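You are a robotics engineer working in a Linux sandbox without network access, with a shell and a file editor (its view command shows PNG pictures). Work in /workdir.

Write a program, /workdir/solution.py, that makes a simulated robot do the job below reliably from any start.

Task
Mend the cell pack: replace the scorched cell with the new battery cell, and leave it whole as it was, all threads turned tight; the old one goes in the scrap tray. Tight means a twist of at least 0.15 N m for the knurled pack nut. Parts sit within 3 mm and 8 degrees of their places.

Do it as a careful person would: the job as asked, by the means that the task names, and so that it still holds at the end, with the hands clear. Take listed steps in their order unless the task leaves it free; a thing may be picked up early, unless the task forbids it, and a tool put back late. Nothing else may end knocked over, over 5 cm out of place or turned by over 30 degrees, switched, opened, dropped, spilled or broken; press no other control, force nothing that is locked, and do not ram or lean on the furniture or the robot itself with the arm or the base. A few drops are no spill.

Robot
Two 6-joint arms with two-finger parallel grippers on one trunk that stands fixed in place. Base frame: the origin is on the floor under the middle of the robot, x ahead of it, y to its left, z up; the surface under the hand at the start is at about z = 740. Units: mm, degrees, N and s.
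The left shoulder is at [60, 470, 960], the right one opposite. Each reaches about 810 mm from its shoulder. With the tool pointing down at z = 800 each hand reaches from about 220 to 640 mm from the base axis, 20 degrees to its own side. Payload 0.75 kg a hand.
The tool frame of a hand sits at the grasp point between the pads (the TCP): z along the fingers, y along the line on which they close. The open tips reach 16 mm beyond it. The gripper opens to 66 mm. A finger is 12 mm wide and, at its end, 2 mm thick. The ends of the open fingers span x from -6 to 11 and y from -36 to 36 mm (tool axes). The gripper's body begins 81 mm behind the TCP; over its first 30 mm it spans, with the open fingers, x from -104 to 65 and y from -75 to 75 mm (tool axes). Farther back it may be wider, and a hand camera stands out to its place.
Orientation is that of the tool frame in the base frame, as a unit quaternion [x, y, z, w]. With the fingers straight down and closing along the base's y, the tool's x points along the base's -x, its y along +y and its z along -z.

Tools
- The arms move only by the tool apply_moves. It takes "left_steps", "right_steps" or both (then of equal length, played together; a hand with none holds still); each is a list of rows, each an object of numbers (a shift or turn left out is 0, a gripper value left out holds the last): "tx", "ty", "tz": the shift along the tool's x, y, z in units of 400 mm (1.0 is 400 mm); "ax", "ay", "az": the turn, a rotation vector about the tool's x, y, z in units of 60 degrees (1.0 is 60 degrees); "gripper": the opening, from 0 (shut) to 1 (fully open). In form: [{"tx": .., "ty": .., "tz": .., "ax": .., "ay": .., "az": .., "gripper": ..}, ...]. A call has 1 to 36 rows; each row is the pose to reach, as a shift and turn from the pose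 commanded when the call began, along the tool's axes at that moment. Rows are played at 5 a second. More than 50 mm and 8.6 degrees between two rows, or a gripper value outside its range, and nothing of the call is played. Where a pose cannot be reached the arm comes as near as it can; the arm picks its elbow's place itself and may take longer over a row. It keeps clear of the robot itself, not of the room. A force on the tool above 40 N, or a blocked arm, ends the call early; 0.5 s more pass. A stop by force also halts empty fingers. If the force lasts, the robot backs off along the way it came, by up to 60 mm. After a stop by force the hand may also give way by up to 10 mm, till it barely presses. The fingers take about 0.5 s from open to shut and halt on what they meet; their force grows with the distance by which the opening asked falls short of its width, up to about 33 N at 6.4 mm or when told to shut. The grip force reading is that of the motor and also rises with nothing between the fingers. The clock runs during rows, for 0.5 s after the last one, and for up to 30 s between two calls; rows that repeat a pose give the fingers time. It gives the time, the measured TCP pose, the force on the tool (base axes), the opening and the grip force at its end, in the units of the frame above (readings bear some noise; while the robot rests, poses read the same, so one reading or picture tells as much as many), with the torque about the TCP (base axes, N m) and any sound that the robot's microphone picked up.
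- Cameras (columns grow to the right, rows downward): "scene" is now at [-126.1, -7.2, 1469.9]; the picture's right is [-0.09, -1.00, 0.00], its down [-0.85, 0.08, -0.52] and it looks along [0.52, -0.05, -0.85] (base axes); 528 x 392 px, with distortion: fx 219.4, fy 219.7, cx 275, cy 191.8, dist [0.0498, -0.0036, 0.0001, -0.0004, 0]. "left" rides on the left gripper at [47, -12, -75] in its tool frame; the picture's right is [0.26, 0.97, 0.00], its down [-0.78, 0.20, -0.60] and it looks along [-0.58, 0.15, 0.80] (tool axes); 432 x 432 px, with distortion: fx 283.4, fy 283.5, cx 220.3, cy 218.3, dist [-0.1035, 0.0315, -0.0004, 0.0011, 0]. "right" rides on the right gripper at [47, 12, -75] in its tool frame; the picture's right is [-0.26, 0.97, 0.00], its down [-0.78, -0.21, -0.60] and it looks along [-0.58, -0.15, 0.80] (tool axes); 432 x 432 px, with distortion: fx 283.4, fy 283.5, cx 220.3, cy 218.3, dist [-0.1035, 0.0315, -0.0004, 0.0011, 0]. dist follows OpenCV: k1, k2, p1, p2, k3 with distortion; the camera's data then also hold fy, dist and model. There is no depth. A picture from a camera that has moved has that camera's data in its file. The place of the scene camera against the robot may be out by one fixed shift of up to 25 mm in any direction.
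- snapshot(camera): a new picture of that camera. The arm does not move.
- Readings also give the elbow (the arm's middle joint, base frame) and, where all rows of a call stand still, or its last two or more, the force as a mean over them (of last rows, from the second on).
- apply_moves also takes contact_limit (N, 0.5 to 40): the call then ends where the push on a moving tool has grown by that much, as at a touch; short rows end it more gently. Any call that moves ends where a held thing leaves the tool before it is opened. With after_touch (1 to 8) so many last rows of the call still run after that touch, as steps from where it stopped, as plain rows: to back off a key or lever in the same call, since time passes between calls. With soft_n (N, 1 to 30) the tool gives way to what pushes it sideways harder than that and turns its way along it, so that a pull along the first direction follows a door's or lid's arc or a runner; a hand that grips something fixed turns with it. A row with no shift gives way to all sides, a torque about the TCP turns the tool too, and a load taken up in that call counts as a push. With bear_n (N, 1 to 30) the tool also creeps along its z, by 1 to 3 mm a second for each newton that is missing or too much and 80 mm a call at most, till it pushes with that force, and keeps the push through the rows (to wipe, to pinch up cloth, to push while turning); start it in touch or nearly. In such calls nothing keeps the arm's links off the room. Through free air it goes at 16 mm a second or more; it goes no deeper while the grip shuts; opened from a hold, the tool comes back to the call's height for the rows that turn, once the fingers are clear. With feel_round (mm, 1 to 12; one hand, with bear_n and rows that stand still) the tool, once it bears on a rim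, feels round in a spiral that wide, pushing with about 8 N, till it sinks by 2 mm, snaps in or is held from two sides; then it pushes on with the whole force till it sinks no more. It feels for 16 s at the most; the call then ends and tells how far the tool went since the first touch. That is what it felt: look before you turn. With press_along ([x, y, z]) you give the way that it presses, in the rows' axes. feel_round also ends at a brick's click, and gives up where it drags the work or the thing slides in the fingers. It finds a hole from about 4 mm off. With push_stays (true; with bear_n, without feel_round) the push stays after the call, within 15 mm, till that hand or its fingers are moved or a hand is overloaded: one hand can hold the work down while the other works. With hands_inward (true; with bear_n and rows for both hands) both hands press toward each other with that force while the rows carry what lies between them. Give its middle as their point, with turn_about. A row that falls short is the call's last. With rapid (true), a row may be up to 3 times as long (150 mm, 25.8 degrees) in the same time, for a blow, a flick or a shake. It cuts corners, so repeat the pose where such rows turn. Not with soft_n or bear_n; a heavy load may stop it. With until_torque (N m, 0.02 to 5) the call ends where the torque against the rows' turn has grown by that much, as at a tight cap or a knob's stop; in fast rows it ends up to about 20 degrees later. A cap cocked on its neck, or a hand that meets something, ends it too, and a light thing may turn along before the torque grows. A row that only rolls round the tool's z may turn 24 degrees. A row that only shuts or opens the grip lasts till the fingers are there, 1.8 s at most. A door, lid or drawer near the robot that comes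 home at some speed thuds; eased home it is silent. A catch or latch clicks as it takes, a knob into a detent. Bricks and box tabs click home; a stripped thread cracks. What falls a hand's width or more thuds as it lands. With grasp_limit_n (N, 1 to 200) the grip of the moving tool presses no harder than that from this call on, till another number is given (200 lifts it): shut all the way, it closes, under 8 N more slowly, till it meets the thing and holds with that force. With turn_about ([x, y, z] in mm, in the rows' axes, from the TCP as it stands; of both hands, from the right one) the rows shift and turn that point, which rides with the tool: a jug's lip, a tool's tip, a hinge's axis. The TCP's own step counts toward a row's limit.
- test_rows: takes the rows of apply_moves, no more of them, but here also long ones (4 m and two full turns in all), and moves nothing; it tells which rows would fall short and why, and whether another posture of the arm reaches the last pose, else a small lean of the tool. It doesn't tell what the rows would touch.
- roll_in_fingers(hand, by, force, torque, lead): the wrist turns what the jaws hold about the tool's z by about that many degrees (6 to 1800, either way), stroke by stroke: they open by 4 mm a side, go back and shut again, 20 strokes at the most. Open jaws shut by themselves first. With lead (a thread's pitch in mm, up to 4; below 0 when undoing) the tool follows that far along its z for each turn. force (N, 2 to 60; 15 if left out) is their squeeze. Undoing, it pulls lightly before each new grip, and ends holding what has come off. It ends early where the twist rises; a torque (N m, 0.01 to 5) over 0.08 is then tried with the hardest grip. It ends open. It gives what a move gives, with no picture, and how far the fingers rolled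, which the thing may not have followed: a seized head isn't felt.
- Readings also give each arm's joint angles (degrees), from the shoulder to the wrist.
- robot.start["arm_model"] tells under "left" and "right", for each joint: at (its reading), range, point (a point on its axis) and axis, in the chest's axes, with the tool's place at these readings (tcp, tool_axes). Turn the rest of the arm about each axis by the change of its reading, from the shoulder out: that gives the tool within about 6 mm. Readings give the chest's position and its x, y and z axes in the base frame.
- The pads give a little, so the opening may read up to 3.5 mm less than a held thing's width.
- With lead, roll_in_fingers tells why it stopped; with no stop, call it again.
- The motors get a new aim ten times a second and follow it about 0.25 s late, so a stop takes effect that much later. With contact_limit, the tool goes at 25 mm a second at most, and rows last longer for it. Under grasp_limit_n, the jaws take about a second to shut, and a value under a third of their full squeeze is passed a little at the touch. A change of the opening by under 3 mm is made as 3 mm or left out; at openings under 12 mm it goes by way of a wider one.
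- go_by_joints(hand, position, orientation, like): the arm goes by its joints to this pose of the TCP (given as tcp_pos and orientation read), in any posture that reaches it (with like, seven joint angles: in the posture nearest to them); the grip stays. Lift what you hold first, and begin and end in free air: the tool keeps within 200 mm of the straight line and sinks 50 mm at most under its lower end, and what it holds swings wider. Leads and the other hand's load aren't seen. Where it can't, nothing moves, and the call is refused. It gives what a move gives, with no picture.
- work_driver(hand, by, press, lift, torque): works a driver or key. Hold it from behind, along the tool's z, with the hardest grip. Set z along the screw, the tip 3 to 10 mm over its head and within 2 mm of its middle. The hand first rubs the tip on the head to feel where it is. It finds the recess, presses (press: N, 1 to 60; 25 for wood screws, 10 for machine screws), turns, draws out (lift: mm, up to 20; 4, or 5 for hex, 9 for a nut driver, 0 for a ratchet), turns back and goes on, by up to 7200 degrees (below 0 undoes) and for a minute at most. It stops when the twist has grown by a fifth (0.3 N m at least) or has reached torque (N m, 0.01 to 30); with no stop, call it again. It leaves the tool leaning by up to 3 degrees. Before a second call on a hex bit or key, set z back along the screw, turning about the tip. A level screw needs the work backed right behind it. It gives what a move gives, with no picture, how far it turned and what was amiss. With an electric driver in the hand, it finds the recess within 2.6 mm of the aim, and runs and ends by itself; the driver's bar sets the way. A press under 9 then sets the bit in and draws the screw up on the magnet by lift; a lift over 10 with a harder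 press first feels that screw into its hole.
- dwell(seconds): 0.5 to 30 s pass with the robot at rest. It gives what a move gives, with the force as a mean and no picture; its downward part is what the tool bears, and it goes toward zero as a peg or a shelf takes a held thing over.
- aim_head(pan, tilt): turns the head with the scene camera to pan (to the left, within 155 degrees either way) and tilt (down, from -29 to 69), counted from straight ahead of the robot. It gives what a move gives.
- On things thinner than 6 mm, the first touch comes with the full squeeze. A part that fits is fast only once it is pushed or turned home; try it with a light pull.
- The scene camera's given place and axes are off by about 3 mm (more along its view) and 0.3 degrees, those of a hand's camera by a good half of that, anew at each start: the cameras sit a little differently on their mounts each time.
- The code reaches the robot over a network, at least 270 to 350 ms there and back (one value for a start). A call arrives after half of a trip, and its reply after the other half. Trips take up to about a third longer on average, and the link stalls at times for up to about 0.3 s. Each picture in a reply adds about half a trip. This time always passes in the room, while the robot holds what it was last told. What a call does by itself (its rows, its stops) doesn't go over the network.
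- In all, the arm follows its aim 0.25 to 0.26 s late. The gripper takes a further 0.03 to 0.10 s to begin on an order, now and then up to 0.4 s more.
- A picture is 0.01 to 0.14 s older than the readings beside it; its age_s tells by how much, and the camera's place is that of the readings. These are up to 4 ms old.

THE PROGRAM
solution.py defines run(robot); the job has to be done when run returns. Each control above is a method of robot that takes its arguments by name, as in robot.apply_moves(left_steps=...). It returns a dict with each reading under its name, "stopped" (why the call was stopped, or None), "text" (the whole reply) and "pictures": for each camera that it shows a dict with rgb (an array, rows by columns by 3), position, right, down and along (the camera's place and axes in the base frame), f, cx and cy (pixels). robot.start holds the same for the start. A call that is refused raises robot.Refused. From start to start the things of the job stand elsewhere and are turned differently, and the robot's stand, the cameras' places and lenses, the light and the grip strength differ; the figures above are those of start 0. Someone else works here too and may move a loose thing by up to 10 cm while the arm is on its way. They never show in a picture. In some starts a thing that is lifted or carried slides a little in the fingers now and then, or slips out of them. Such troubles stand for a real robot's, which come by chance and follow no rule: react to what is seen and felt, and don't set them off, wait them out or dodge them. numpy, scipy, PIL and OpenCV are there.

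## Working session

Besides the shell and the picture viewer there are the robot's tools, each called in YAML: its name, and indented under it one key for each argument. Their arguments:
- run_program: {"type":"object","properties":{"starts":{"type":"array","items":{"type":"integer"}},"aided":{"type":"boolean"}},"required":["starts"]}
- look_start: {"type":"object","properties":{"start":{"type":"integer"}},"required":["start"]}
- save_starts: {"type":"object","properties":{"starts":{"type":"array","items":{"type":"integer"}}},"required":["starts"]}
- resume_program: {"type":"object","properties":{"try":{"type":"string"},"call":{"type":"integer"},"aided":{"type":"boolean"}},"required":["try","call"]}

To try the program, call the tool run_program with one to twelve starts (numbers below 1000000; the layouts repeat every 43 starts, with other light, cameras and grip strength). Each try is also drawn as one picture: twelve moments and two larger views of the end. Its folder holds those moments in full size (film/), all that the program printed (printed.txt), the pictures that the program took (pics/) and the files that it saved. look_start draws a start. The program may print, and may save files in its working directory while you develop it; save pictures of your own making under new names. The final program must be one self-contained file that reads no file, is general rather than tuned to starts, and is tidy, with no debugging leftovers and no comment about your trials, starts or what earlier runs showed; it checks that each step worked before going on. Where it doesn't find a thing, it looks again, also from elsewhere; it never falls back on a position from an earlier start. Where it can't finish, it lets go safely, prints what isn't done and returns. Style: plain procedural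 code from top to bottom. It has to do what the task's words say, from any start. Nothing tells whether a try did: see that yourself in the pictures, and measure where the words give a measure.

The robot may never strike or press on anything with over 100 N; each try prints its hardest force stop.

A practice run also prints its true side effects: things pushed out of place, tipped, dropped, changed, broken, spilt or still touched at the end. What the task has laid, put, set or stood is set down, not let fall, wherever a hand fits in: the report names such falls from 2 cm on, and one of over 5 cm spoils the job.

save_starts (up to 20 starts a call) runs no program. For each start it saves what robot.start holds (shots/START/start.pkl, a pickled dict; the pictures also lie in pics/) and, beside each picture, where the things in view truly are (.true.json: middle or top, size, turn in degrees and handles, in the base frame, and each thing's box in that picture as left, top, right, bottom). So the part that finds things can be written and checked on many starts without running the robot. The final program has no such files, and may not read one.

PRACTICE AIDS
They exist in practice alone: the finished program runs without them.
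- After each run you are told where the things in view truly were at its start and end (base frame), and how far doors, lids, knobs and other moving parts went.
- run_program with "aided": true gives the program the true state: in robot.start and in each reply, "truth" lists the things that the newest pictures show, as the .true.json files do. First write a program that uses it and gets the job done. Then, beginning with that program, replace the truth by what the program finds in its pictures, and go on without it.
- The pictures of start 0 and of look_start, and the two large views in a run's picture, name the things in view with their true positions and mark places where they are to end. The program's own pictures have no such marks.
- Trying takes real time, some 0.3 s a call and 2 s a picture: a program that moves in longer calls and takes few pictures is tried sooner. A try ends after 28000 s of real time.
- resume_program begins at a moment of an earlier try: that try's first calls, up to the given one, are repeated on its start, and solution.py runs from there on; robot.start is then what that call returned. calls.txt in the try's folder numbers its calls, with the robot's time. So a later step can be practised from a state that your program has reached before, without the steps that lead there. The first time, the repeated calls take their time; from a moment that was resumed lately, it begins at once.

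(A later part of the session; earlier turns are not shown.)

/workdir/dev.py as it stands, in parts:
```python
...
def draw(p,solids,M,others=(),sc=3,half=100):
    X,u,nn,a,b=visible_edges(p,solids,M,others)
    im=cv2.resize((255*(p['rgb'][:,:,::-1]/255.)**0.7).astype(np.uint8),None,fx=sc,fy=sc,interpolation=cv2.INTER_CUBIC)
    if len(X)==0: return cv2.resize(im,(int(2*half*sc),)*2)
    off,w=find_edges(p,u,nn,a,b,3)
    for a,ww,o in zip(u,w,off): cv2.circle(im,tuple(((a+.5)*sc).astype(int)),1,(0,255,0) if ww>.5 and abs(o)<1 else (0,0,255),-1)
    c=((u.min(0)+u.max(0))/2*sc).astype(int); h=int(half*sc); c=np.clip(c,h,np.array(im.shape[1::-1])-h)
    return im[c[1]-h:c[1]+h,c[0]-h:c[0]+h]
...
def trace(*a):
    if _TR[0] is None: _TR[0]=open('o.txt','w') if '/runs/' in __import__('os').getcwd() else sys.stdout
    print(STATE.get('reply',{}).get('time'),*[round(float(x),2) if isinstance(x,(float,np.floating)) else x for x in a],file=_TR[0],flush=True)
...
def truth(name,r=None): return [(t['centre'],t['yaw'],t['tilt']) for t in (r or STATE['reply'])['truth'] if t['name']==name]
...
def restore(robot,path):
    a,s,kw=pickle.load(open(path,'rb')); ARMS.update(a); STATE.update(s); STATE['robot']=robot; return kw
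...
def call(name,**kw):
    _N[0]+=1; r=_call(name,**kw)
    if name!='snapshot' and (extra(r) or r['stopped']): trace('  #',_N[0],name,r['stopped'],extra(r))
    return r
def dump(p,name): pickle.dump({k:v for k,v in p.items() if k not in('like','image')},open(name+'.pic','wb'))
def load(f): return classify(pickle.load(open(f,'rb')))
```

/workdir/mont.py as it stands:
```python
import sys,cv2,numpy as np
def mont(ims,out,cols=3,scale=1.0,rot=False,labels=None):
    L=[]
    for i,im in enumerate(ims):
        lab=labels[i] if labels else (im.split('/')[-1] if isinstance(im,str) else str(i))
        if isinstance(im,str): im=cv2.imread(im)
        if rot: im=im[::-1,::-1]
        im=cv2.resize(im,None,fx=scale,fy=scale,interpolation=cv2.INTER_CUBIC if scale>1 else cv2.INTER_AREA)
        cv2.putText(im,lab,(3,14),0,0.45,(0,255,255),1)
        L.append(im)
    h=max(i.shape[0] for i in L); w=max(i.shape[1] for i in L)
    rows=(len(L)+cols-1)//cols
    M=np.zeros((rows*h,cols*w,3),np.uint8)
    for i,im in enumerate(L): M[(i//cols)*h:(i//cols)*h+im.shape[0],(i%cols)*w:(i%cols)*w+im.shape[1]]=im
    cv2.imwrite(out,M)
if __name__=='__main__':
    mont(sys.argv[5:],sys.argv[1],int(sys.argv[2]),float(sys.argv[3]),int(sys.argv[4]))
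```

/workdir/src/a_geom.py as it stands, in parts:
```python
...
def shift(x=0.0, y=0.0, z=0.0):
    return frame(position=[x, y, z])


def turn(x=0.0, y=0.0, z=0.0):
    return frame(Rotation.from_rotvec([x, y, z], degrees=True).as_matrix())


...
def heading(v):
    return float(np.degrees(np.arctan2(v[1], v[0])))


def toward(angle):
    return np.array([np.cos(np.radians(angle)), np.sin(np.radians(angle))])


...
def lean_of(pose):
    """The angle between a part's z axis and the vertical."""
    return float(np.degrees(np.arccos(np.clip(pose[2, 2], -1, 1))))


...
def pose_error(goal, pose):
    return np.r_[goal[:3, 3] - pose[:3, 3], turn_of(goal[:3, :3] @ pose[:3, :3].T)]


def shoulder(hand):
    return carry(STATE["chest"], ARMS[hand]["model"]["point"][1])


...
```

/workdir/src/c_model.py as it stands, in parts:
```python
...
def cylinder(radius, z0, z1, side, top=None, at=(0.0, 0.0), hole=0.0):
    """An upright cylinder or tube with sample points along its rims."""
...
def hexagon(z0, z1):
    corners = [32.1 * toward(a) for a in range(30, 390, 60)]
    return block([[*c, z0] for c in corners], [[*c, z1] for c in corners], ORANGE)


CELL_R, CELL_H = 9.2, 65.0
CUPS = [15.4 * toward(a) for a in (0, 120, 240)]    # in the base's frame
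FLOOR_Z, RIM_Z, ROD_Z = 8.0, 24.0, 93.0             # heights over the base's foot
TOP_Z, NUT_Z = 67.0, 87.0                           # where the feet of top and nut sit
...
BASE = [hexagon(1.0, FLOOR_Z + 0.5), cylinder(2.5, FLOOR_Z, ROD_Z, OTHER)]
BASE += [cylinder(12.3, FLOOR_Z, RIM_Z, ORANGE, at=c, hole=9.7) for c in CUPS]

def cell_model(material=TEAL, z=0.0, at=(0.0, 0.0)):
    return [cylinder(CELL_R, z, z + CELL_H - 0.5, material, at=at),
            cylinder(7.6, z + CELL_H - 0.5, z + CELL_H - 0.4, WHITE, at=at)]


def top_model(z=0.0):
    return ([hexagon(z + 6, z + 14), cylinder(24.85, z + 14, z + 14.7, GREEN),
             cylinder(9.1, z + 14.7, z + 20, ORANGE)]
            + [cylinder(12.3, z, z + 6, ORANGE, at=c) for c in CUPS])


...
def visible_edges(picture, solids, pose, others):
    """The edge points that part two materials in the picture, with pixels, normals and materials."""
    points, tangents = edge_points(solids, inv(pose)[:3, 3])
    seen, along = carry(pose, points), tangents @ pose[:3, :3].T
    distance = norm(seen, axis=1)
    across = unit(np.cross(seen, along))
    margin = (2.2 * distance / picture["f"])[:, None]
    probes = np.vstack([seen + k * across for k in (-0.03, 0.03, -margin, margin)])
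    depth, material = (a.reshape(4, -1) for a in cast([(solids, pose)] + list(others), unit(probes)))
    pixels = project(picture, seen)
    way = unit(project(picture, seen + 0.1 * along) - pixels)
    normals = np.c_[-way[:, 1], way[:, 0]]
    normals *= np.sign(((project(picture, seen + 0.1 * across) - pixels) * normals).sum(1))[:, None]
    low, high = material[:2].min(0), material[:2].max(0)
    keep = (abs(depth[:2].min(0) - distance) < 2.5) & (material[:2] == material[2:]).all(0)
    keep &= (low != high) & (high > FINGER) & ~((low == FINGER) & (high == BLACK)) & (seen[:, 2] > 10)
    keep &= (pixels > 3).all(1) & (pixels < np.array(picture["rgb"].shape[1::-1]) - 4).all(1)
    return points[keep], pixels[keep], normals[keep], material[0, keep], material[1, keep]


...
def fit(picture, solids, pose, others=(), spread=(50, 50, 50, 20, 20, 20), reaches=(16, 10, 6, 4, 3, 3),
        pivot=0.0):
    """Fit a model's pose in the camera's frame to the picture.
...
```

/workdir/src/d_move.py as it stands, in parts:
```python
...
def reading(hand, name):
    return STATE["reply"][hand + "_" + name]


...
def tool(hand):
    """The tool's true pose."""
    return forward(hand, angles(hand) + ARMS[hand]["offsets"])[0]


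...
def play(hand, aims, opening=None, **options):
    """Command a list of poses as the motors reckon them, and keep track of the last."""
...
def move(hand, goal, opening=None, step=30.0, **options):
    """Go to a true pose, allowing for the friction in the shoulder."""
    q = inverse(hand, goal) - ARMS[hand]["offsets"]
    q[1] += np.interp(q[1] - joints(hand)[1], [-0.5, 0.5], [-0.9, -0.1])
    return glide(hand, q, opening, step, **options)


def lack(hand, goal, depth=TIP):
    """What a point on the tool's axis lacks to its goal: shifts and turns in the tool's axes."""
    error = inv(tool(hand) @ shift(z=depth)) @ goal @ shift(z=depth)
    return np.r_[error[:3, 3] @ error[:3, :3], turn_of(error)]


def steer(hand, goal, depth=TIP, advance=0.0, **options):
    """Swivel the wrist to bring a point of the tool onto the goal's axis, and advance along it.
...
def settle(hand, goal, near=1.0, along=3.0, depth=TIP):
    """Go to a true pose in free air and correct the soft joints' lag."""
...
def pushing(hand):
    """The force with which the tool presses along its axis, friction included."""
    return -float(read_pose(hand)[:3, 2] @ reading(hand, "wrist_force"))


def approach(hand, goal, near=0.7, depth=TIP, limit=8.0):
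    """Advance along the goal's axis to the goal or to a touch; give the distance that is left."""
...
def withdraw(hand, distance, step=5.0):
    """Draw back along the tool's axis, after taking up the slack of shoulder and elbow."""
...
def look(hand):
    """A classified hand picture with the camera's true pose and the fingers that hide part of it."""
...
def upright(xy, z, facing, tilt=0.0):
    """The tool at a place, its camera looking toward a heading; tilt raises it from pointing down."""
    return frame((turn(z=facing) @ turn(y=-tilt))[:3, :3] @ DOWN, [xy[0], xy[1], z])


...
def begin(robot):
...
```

resume_program:
  try: "029_start1"
  call: 353
  aided: true

```text
start 1: the program ran to its end; ended at 673 s after 173 calls; force stops 0; side effects: bp burnt is still touched; picture: runs/030_start1/film.png
truly, at the start (base frame, mm): cell pack base middle [332.0, -8.0, 787.0], turned -92.0 degrees; battery cell middle [339.0, -22.0, 780.0], turned -92.0 degrees; battery cell middle [338.0, 161.0, 772.0], turned -91.0 degrees; cell pack top middle [332.0, -8.0, 817.0], turned -92.0 degrees; knurled pack nut middle [332.0, -8.0, 834.0], turned -92.0 degrees; scorched cell middle [316.0, -8.0, 780.0], turned -92.0 degrees; scrap top [382.0, -201.0, 744.0], turned -50.0 degrees; scrap tray middle [382.0, -201.0, 757.0], turned -50.0 degrees; leaflet middle [626.0, -51.0, 873.0], turned -97.0 degrees
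truly, at the end (base frame, mm): cell pack base middle [322.0, -4.0, 787.0], turned -97.0 degrees; battery cell middle [328.0, -19.0, 780.0], turned -95.0 degrees; battery cell middle [332.0, 8.0, 780.0], turned -94.0 degrees; battery cell middle [338.0, 161.0, 772.0], turned -91.0 degrees; cell pack top middle [269.0, 85.0, 750.0], turned -42.0 degrees; knurled pack nut middle [389.0, 81.0, 747.0], turned -139.0 degrees; scorched cell middle [303.0, -1.0, 802.0], turned -89.0 degrees; scrap tray middle [382.0, -201.0, 757.0], turned -50.0 degrees; leaflet middle [626.0, -51.0, 873.0], turned -97.0 degrees
```

```bash
cd /workdir && R=$(ls -d runs/*|tail -1); grep -v -e settle -e approach $R/o.txt | sed 's/\.0,/,/g;s/\.0\]/]/g;s/  */ /g' | cut -c1-200; python3 mont.py /tmp/m.png 2 1 1 $R/c0.png $R/c1.png
```

```text
485.0 open 0.69 84 [343.97 1.68 738.15] -178.51 0.92
513.0 above (0, 0) [ 0.19 -0.18 17.33 -0.25 0.48 0.08] [('base', [331, -6, 787], -90, 0), ('cell', [314, -6, 798], -89, 1)]
514.1 in [ 0.19 -0.18 17.33 -0.25 0.48 0.08] [-2.3, 4.2, 1.5] [('base', [331, -6, 787], -90, 0), ('cell', [314, -6, 797], -89, 1)]
515.2 in [ 1.07 -0.08 14.32 -0.25 0.48 0.18] [-0.9, 1.1, 2.3] [('base', [331, -6, 787], -90, 0), ('cell', [315, -6, 795], -89, 1)]
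516.2 in [ 1.27 0.17 12.85 -0.37 0.59 0.16] [0.7, -1.6, 2.6] [('base', [331, -6, 787], -90, 0), ('cell', [315, -6, 793], -89, 1)]
517.3 in [ 1.15 -0.02 10.55 -0.37 0.58 0.15] [0.4, -0.4, 2.4] [('base', [331, -6, 787], -90, 0), ('cell', [315, -6, 791], -89, 1)]
518.4 in [ 1.02 0.21 8.45 -0.49 0.57 0.13] [1.2, -0.7, 2.3] [('base', [331, -6, 787], -90, 0), ('cell', [315, -6, 789], -89, 1)]
519.5 in [ 1.11 -0.13 4.15 -0.26 0.57 0.11] [-1.1, 1.6, 2.5] [('base', [331, -6, 787], -90, 0), ('cell', [315, -6, 784], -89, 1)]
520.6 in [ 1.07 0.3 1.15 -0.38 0.56 0.1 ] [1.1, -0.8, 2.5] [('base', [331, -6, 787], -90, 0), ('cell', [315, -6, 781], -89, 1)]
521.7 in [ 1.26 0.75 0.07 -0.5 0.67 0.08] [2.6, -3.7, 8.2] [('base', [331, -6, 787], -90, 0), ('cell', [315, -6, 780], -89, 0)]
540.4 open 0.72 92 [342.15 1.9 738.38] 179.76 0.91
551.0 above (0, 1.5) [-0.34 0.09 18.31 0.23 0.04 -0.25] [('base', [329, -6, 787], -92, 0), ('cell', [312, -4, 799], -89, 0)]
552.0 in [ 0.38 0.88 17.25 -0. 0.26 -0.26] [1.6, -3, 1.6] [('base', [329, -6, 787], -92, 0), ('cell', [312, -4, 797], -89, 0)]
553.1 in [ 0.76 1.51 16.35 -0.12 0.26 -0.27] [-0.7, -0.9, 2] [('base', [329, -6, 787], -92, 0), ('cell', [313, -5, 796], -89, 0)]
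554.2 in [ 0.64 0.57 11.35 0.11 0.25 -0.29] [-0.9, 3.2, 2.4] [('base', [328, -5, 787], -93, 0), ('cell', [312, -4, 791], -89, 0)]
555.2 in [ 0.51 0.6 8.85 -0.01 0.25 -0.31] [-0.1, 0.1, 1.5] [('base', [328, -5, 787], -93, 0), ('cell', [313, -4, 789], -89, 0)]
556.3 in [ 0.78 0.91 6.35 -0.01 0.24 -0.21] [0.5, -0.8, 2] [('base', [328, -5, 787], -93, 0), ('cell', [313, -4, 787], -89, 0)]
557.4 in [ 0.35 0.62 2.85 -0.02 0.23 -0.23] [1, -0.5, 2] [('base', [328, -5, 787], -93, 0), ('cell', [312, -4, 783], -89, 0)]
558.5 in [ 0.31 0.65 0.05 -0.13 0.23 -0.25] [0.9, -0.3, 3.7] [('base', [328, -5, 787], -93, 0), ('cell', [312, -4, 780], -89, 0)]
559.6 in [ 0.31 0.75 0.05 -0.13 0.23 -0.25] [-2.7, 5.1, 6.1] [('base', [328, -5, 787], -93, 0), ('cell', [312, -4, 780], -89, 0)]
560.7 in [ 0.52 1.2 -0.02 -0.25 0.34 -0.26] [-3.2, 5.4, 10] [('base', [328, -5, 787], -93, 0), ('cell', [313, -4, 780], -89, 0)]
578.1 open 0.76 99 [340.18 3.22 738.61] 176.6 0.9
591.6 above (1.5, 0) [-0.05 0.37 19.07 0.27 -0.87 0.01] [('base', [327, -4, 787], -95, 0), ('cell', [309, -3, 799], -89, 1)]
592.7 in [ 0.75 1.55 19.19 0.03 -0.76 0.01] [0.1, 0.5, 1.5] [('base', [327, -4, 787], -95, 0), ('cell', [310, -4, 799], -89, 1)]
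593.8 in [ 0.96 1.9 18.21 -0.09 -0.65 -0. ] [0.4, -1, 6.3] [('base', [327, -4, 787], -95, 0), ('cell', [310, -5, 798], -89, 1)]
594.8 in [ 1.87 2.56 17.93 -0.31 -0.54 -0.01] [-0.5, 3.6, 9.4] [('base', [327, -5, 787], -95, 0), ('cell', [311, -5, 798], -89, 2)]
606.2 open 0.57 81 [336.09 4.8 738.85] 172.58 0.91
623.9 above (0, -2.5) [-0.33 -0.12 17.6 0.29 -1.55 0.13] [('base', [322, -3, 787], -98, 0), ('cell', [306, -3, 799], -88, 3)]
625.0 in [-0.34 -0.02 16.9 0.28 -1.56 0.24] [-4.6, 7, 0.1] [('base', [322, -3, 787], -98, 0), ('cell', [306, -3, 798], -88, 3)]
626.0 in [ 0.07 0.84 17.02 0.16 -1.44 0.36] [-0.6, 0.8, 5] [('base', [322, -3, 787], -98, 0), ('cell', [307, -4, 798], -88, 3)]
627.1 in [ 0.26 1.16 16.92 0.05 -1.45 0.24] [-0.8, 3.4, 9.3] [('base', [322, -3, 787], -98, 0), ('cell', [307, -4, 798], -89, 3)]
635.0 open 0.69 95 [336.09 3.81 739.11] 173.45 0.93
664.5 above (2.5, 0) [-0.31 -0.09 17.49 0.65 -2. -0.08] [('base', [322, -4, 787], -97, 0), ('cell', [304, -2, 798], -89, 5)]
665.6 in [-0.4 -0.51 17.49 0.76 -2. -0.08] [1, -0.7, 5.5] [('base', [322, -4, 787], -97, 0), ('cell', [303, -1, 798], -89, 5)]
666.7 in [ 0.3 0.26 17.21 0.53 -1.89 -0.09] [3.3, -2.6, 11.2] [('base', [322, -4, 787], -97, 0), ('cell', [304, -2, 798], -89, 5)]
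```

View /tmp/m.png

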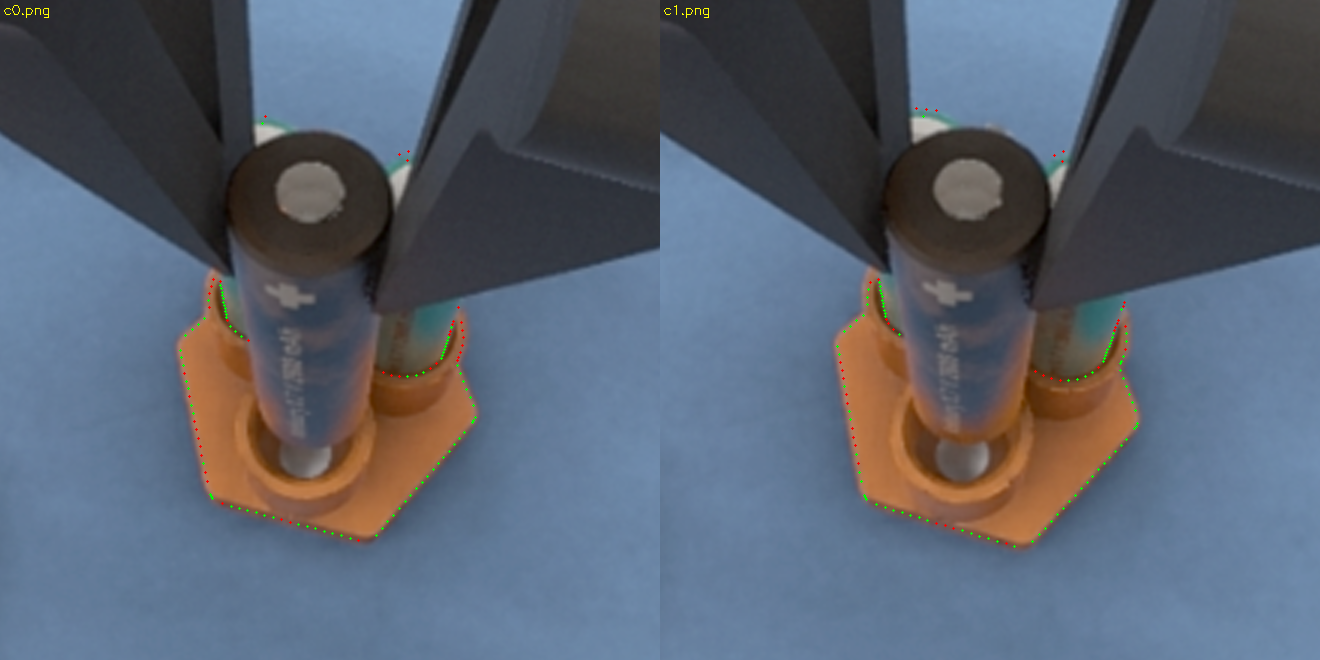

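```bash
cd /workdir && cat > x.py <<'E'
exec(open('dev.py').read())
a,s,k=pickle.load(open('runs/028_start1/top.pkl','rb')); A=k['A']; print(A[:3,3],lean_of(A))
A=shift(A[0,3],A[1,3],740)@turn(z=heading(A[:3,0]))
B=[hexagon(1.0, FLOOR_Z + 0.5), cylinder(2.5, FLOOR_Z, ROD_Z, OTHER)]+[cylinder(12.3, FLOOR_Z, 25.5, ORANGE, at=c, hole=10.5) for c in CUPS]
OPEN=B+cell_model(OTHER,8,CUPS[0])[:1]+cell_model(TEAL,8,CUPS[1])+cell_model(TEAL,8,CUPS[2])
p=load('runs/029_start1/open.pic')
M,q,n=fit(p,OPEN,inv(p['pose'])@A,p['fingers'],spread=(10,10,.1,.1,.1,10)); print(q,n,(p['pose']@M)[:3,3])
i1=draw(p,OPEN,M,p['fingers'],6,70)
p=load('runs/029_start1/top.pic')
M,q,n=fit(p,OPEN,inv(p['pose'])@A,p['fingers'],spread=(10,10,.1,.1,.1,10)); print(q,n,(p['pose']@M)[:3,3])
i2=draw(p,OPEN,M,p['fingers'],5,84)
cv2.imwrite('/tmp/m.png',np.hstack([i1,i2])[::-1,::-1])
E
python3 x.py
```

```text
[345.07   2.25 740.64] 0.49956077209186406
0.5145888594164456 194 [345.85   1.1  740.  ]
0.5 47 [346.87   4.19 740.01]
```

View /tmp/m.png

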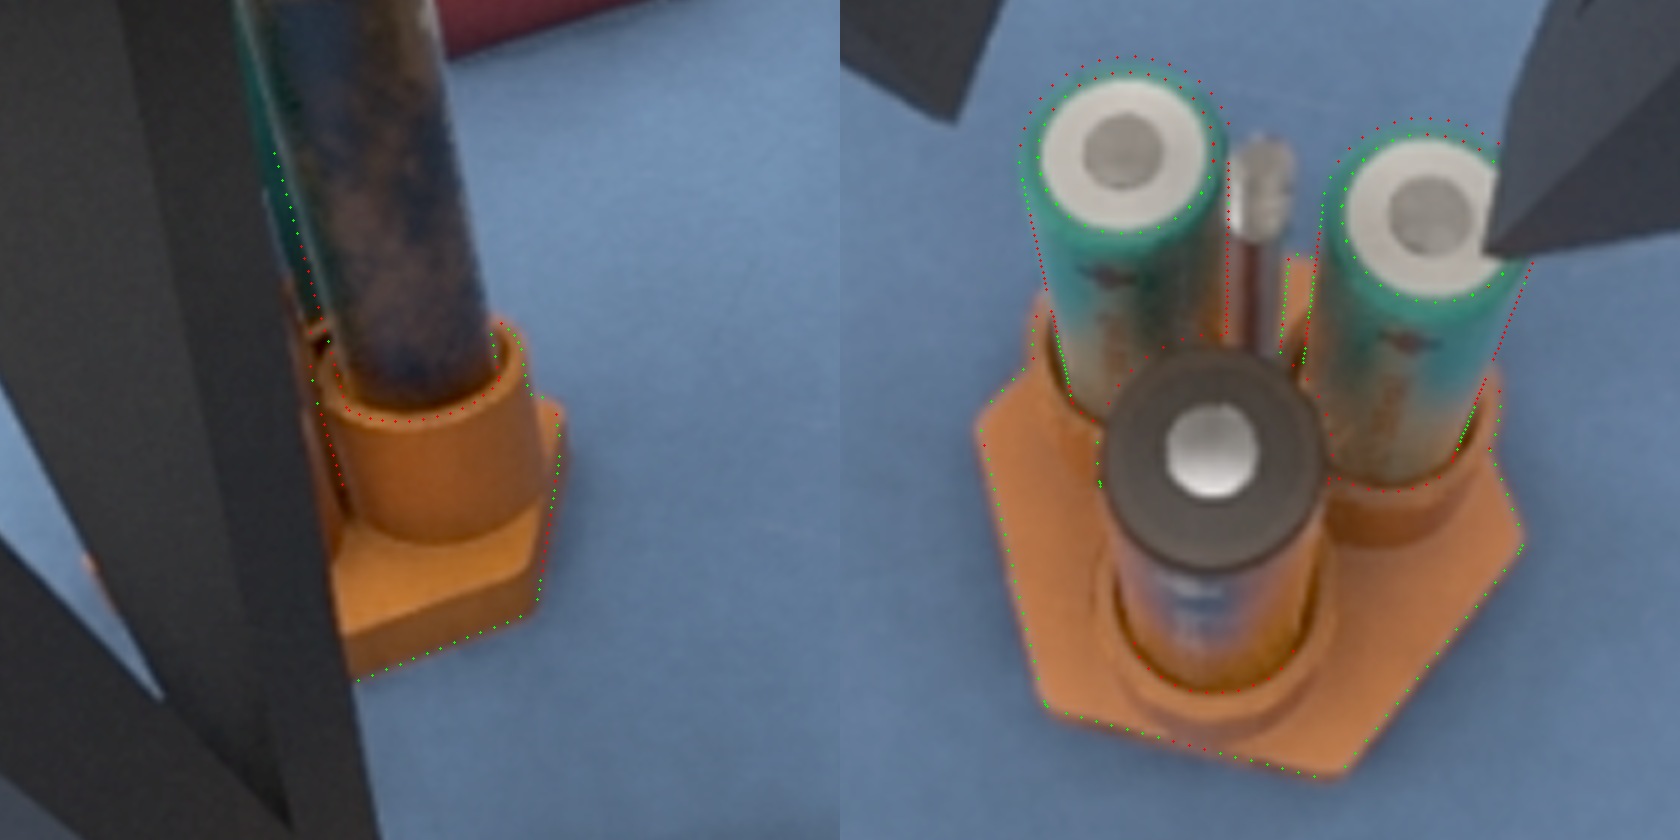

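```bash
cd /workdir && python3 - <<'E'
import re
s=open('src/c_model.py').read()
s=s.replace("keep &= (low != high) & (high > FINGER) & ~((low == FINGER) & (high == BLACK)) & (seen[:, 2] > 10)","keep &= (low != high) & (high > FINGER) & (low != OTHER) & ~((low == FINGER) & (high == BLACK)) & (seen[:, 2] > 10)")
s=s.replace("8.0, 24.0, 93.0 ","8.0, 26.0, 93.5 ").replace("hole=9.7","hole=10.4")
s=s.replace("""    return [cylinder(CELL_R, z, z + CELL_H - 0.5, material, at=at),
            cylinder(7.6, z + CELL_H - 0.5, z + CELL_H - 0.4, WHITE, at=at)]""","""    return [cylinder(CELL_R, z, z + CELL_H - 1.5, material, TEAL, at=at),
            cylinder(7.2, z + CELL_H - 1.5, z + CELL_H - 1.4, WHITE, at=at)]""")
open('src/c_model.py','w').write(s)
E
cat > solution.py <<'E'
import sys; sys.path.insert(0,'/workdir')
exec(open('/workdir/dev.py').read())
def allt(n): return [(t['name'][-4:],t['centre'],t['yaw'],t['tilt']) for t in STATE['reply']['truth'] if 'centre' in t and any(x in t['name'] for x in n)]
def run(robot):
    k=restore(robot,'/workdir/runs/028_start1/top.pkl'); A,G0,f=k['A'],k['G'],k['f']; h='left'; o='right'
    A=shift(A[0,3],A[1,3],740)@turn(z=heading(A[:3,0]))
    OPEN=BASE+cell_model(OTHER,8,CUPS[1])+cell_model(OTHER,8,CUPS[2])+[cylinder(CELL_R,8,72,OTHER,at=CUPS[0])]
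    S=inv(G0@shift(z=2.6))@A@shift(z=67)
    move(o,upright(A[:2,3]-130*toward(k['a']),850,k['a'],62))
    for j,off in enumerate([(0,0),(0,1.5),(2.5,0),(0,-3.5)]):
        move(h,shift(z=42)@G0); settle(h,shift(z=42)@G0@shift(55),2,4)
        p=look(h); dump(p,f'c{j}'); K=inv(ARMS[h]['mount'])@S
        K,q2,n2=fit(p,top_model(),K,p['fingers'],spread=(3,.3,3,.3,5,.3),pivot=14,reaches=(8,5,3,3)); S2=ARMS[h]['mount']@K; trace('inhand',q2,n2,pose_error(S2,S)); S=S2
        M,q,n=fit(p,OPEN,inv(p['pose'])@A,p['fingers']+[(top_model(),K)],pivot=20,spread=(10,10,.3,.1,.1,10)); A=p['pose']@M
        cv2.imwrite(f'c{j}.png',draw(p,OPEN,M,p['fingers']+[(top_model(),K)],3,110))
        trace('open',q,n,A[:3,3],heading(A[:3,0]),lean_of(A))
        G=A@shift(z=67)@inv(S)@shift(*off); 
        settle(h,shift(z=38)@G,1.5); approach(h,shift(z=25)@G,.7,10); trace('above',off,lack(h,G,10),allt(['base','top']))
        for i in range(14):
            play(h,[ARMS[h]['aim']@shift(z=3)]); trace('in',lack(h,G,10),reading(h,'wrist_force'),allt(['base','top']))
            if pushing(h)>7: break
        p=look(h); dump(p,f'd{j}'); look(o)
        withdraw(h,6)
        for i in range(14):
            if lack(h,G)[2]>28: break
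            steer(h,G,10,-6)
E
```

```text
(no output)
```

resume_program:
  try: "028_start1"
  call: 312
  aided: true

```text
start 1: the program ran to its end; ended at 577 s after 130 calls; force stops 0; side effects: bp lid is still touched; picture: runs/031_start1/film.png
truly, at the start (base frame, mm): cell pack base middle [332.0, -8.0, 787.0], turned -92.0 degrees; battery cell middle [339.0, -22.0, 780.0], turned -92.0 degrees; battery cell middle [338.0, 161.0, 772.0], turned -91.0 degrees; cell pack top middle [332.0, -8.0, 817.0], turned -92.0 degrees; knurled pack nut middle [332.0, -8.0, 834.0], turned -92.0 degrees; scorched cell middle [316.0, -8.0, 780.0], turned -92.0 degrees; scrap top [382.0, -201.0, 744.0], turned -50.0 degrees; scrap tray middle [382.0, -201.0, 757.0], turned -50.0 degrees; leaflet middle [626.0, -51.0, 873.0], turned -97.0 degrees
truly, at the end (base frame, mm): cell pack base middle [333.0, -7.0, 787.0], turned -89.0 degrees; battery cell middle [341.0, -21.0, 780.0], turned -87.0 degrees; battery cell middle [341.0, 6.0, 780.0], turned -86.0 degrees; battery cell middle [338.0, 161.0, 772.0], turned -91.0 degrees; cell pack top middle [331.0, -2.0, 845.0], turned -90.0 degrees; knurled pack nut middle [389.0, 81.0, 747.0], turned -139.0 degrees; scorched cell middle [318.0, -8.0, 780.0], turned -89.0 degrees; scrap top [382.0, -201.0, 744.0], turned -50.0 degrees; scrap tray middle [382.0, -201.0, 757.0], turned -50.0 degrees; leaflet middle [626.0, -51.0, 873.0], turned -97.0 degrees
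```

```bash
cd /workdir && R=$(ls -d runs/*|tail -1); grep -v -e settle -e approach $R/o.txt | sed 's/\.0,/,/g;s/\.0\]/]/g;s/  */ /g' | cut -c1-200 | awk '{ if ($2=="in") {n++; if (n<=4 || n%3==0) print} else {n=0; print} }'; python3 mont.py /tmp/m.png 3 1 1 $R/c0.png $(ls $R/pics/*.png | tail -2)
```

```text
435.5 inhand 0.98 250 [ 0.03 0.11 -1.29 0.11 -0.24 0.16]
435.5 open 0.0 0 [345.07 2.25 740. ] -179.12 0.0
449.2 above (0, 0) [-0.02 0.36 24.36 0.8 0.08 -0.16] [('base', [333, -6, 787], -89, 0), (' top', [331, -6, 841], -91, 1)]
450.3 in [ 0.1 0.83 20.04 0.48 -0.01 -0.18] [-3.3, 4.6, 1.6] [('base', [333, -6, 787], -89, 0), (' top', [331, -5, 836], -91, 1)]
451.4 in [-0.1 -0.78 18.48 0.95 0.01 -0.2 ] [0.7, -0.1, 2.4] [('base', [333, -6, 787], -89, 0), (' top', [332, -7, 835], -91, 1)]
452.5 in [-0.16 -0.82 16.08 0.95 0.02 -0.21] [0.6, -0.8, 2.5] [('base', [333, -6, 787], -89, 0), (' top', [332, -7, 833], -91, 1)]
453.5 in [-0.13 -0.81 13.38 0.95 0.02 -0.12] [0.9, -1.8, 2.5] [('base', [333, -6, 787], -89, 0), (' top', [332, -7, 830], -91, 1)]
455.7 in [-0.26 -0.63 7.45 0.8 0.11 -0.25] [0.1, 0.5, 2.3] [('base', [333, -6, 787], -89, 0), (' top', [332, -7, 824], -91, 1)]
458.9 in [-0.37 -1.13 0.7 1.09 -0.03 -0.2 ] [0.6, 0.7, 6.6] [('base', [332, -6, 787], -89, 0), (' top', [332, -7, 817], -91, 1)]
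478.3 inhand 0.98 250 [-0.04 0.01 0.04 0.03 -0.06 0.09]
478.3 open 0.0 0 [345.07 2.25 740. ] -179.12 0.0
496.6 above (0, 1.5) [-0.26 -0.46 24.09 1.36 -0.15 0.2 ] [('base', [332, -7, 787], -90, 0), (' top', [333, -8, 841], -90, 2)]
497.8 in [-0.3 -0.97 23.7 1.47 -0.12 0.2 ] [-0.9, 0.3, 1.6] [('base', [332, -7, 787], -90, 0), (' top', [333, -8, 840], -90, 2)]
499.1 in [ 0.09 -0.17 20.3 1.47 -0.11 0.17] [-3, 4.2, 0] [('base', [332, -7, 787], -90, 0), (' top', [332, -7, 837], -90, 2)]
500.1 in [ 0.34 1.74 16.71 0.82 0.06 0.28] [-4.1, 6.8, 1.2] [('base', [332, -6, 787], -90, 0), (' top', [331, -6, 833], -90, 1)]
501.2 in [ 0.06 0.88 14.31 0.82 0.06 0.28] [-2.3, 3.4, 1.3] [('base', [332, -6, 787], -90, 0), (' top', [332, -6, 831], -90, 1)]
503.3 in [ 0.22 -0.27 9.24 1.07 0.02 0.24] [0, -1.4, 1.2] [('base', [332, -7, 787], -90, 0), (' top', [332, -8, 826], -90, 1)]
506.6 in [ 0.2 -0.41 0.74 1.07 0.04 0.33] [0.8, 0.1, 6.8] [('base', [332, -7, 787], -89, 0), (' top', [332, -8, 817], -90, 1)]
522.6 inhand 0.98 249 [ 0.02 -0.01 -0.03 0.05 0.02 -0. ]
522.6 open 0.0 0 [345.07 2.25 740. ] -179.12 0.0
531.8 above (2.5, 0) [ 0.12 -0.19 25.5 1.16 -0.1 0.32] [('base', [332, -7, 787], -90, 0), (' top', [334, -5, 842], -90, 1)]
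532.9 in [ 0.59 -0.53 23.3 1.27 -0.07 0.3 ] [0.8, 0.2, 2.5] [('base', [333, -7, 787], -90, 0), (' top', [334, -5, 840], -90, 2)]
534.0 in [ 0.68 -0.62 21.21 1.38 -0.03 0.29] [-0.5, -1, 2.3] [('base', [333, -7, 787], -90, 0), (' top', [334, -5, 837], -90, 2)]
535.1 in [ 2.14 -1.06 19.61 1.38 -0.03 0.06] [-1.4, 2, 4.6] [('base', [333, -7, 787], -90, 0), (' top', [333, -6, 836], -90, 2)]
536.2 in [ 2.42 -1.23 15.11 1.27 -0.05 0.04] [0.1, -0.5, 3] [('base', [333, -7, 787], -90, 0), (' top', [333, -7, 831], -90, 2)]
538.4 in [ 2.05 -1.01 7.91 1.38 -0. 0.1 ] [-0.5, 0.3, 1.6] [('base', [333, -7, 787], -89, 0), (' top', [333, -6, 824], -90, 2)]
541.6 in [ 2.06 -1.45 1.3 1.27 -0.03 0.07] [-1, 3.7, 8] [('base', [333, -7, 787], -89, 0), (' top', [333, -7, 817], -90, 2)]
556.5 inhand 0.98 249 [ 0. -0.01 -0.02 0.05 -0.01 0. ]
556.5 open 0.0 0 [345.07 2.25 740. ] -179.12 0.0
570.5 above (0, -3.5) [-0.75 -0.66 27.32 1.23 -0.05 0.18] [('base', [333, -7, 787], -89, 0), (' top', [331, -3, 843], -90, 2)]
571.6 in [-0.66 -1.03 27.16 1.59 -0.06 0.17] [2.7, -1.7, 12.3] [('base', [333, -7, 787], -89, 0), (' top', [331, -3, 843], -90, 2)]
```

View /tmp/m.png

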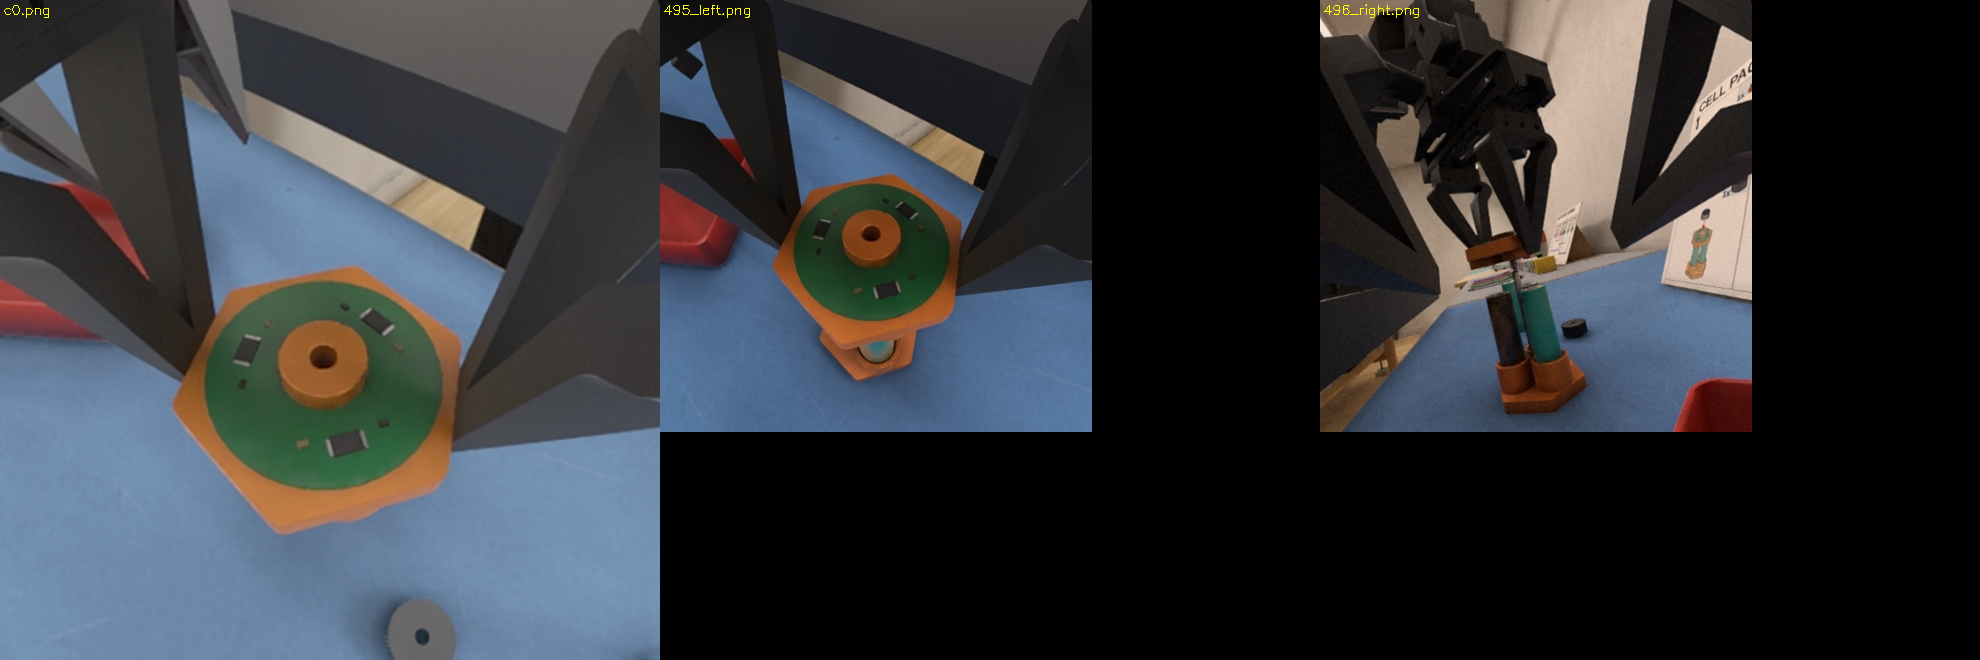

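```bash
cd /workdir && cat > solution.py <<'E'
import sys; sys.path.insert(0,'/workdir')
exec(open('/workdir/dev.py').read())
def run(robot):
    begin(robot)
    for h,y in(('left',330),('right',-330)):
        xy=np.array([250,y]); move(h,upright(xy,1040,heading(xy-shoulder(h)[:2])),step=45)
    r=call('snapshot',camera='scene'); p=r['pictures']['scene']; p['truth']=r['truth']; dump(p,'scene')
    P=np.array(truth('cell pack top')[0][0][:2]); C=[np.array(c[0][:2]) for c in truth('battery cell') if c[0][2]<776]
    h=min(HANDS,key=lambda h:norm(P-shoulder(h)[:2])); r=heading(P-shoulder(h)[:2])
    def view(n,xy,z,f,t,b):
        move(h,upright(xy,z,f,t)@shift(*b),step=45); p=look(h); p['truth']=STATE['reply']['truth']; dump(p,n)
    view('far',P,821,r,10,(30,0,-130)); view('pack',P,821,r,10,(10,0,-60))
    if C:
        C=C[0]; r=heading(C-shoulder(h)[:2]); move(h,shift(z=25)@tool(h)); view('cell',C,805,r,np.interp(norm(C-shoulder(h)[:2]),[560,760],[0,40]),(0,0,-100))
E
```

```text
(no output)
```

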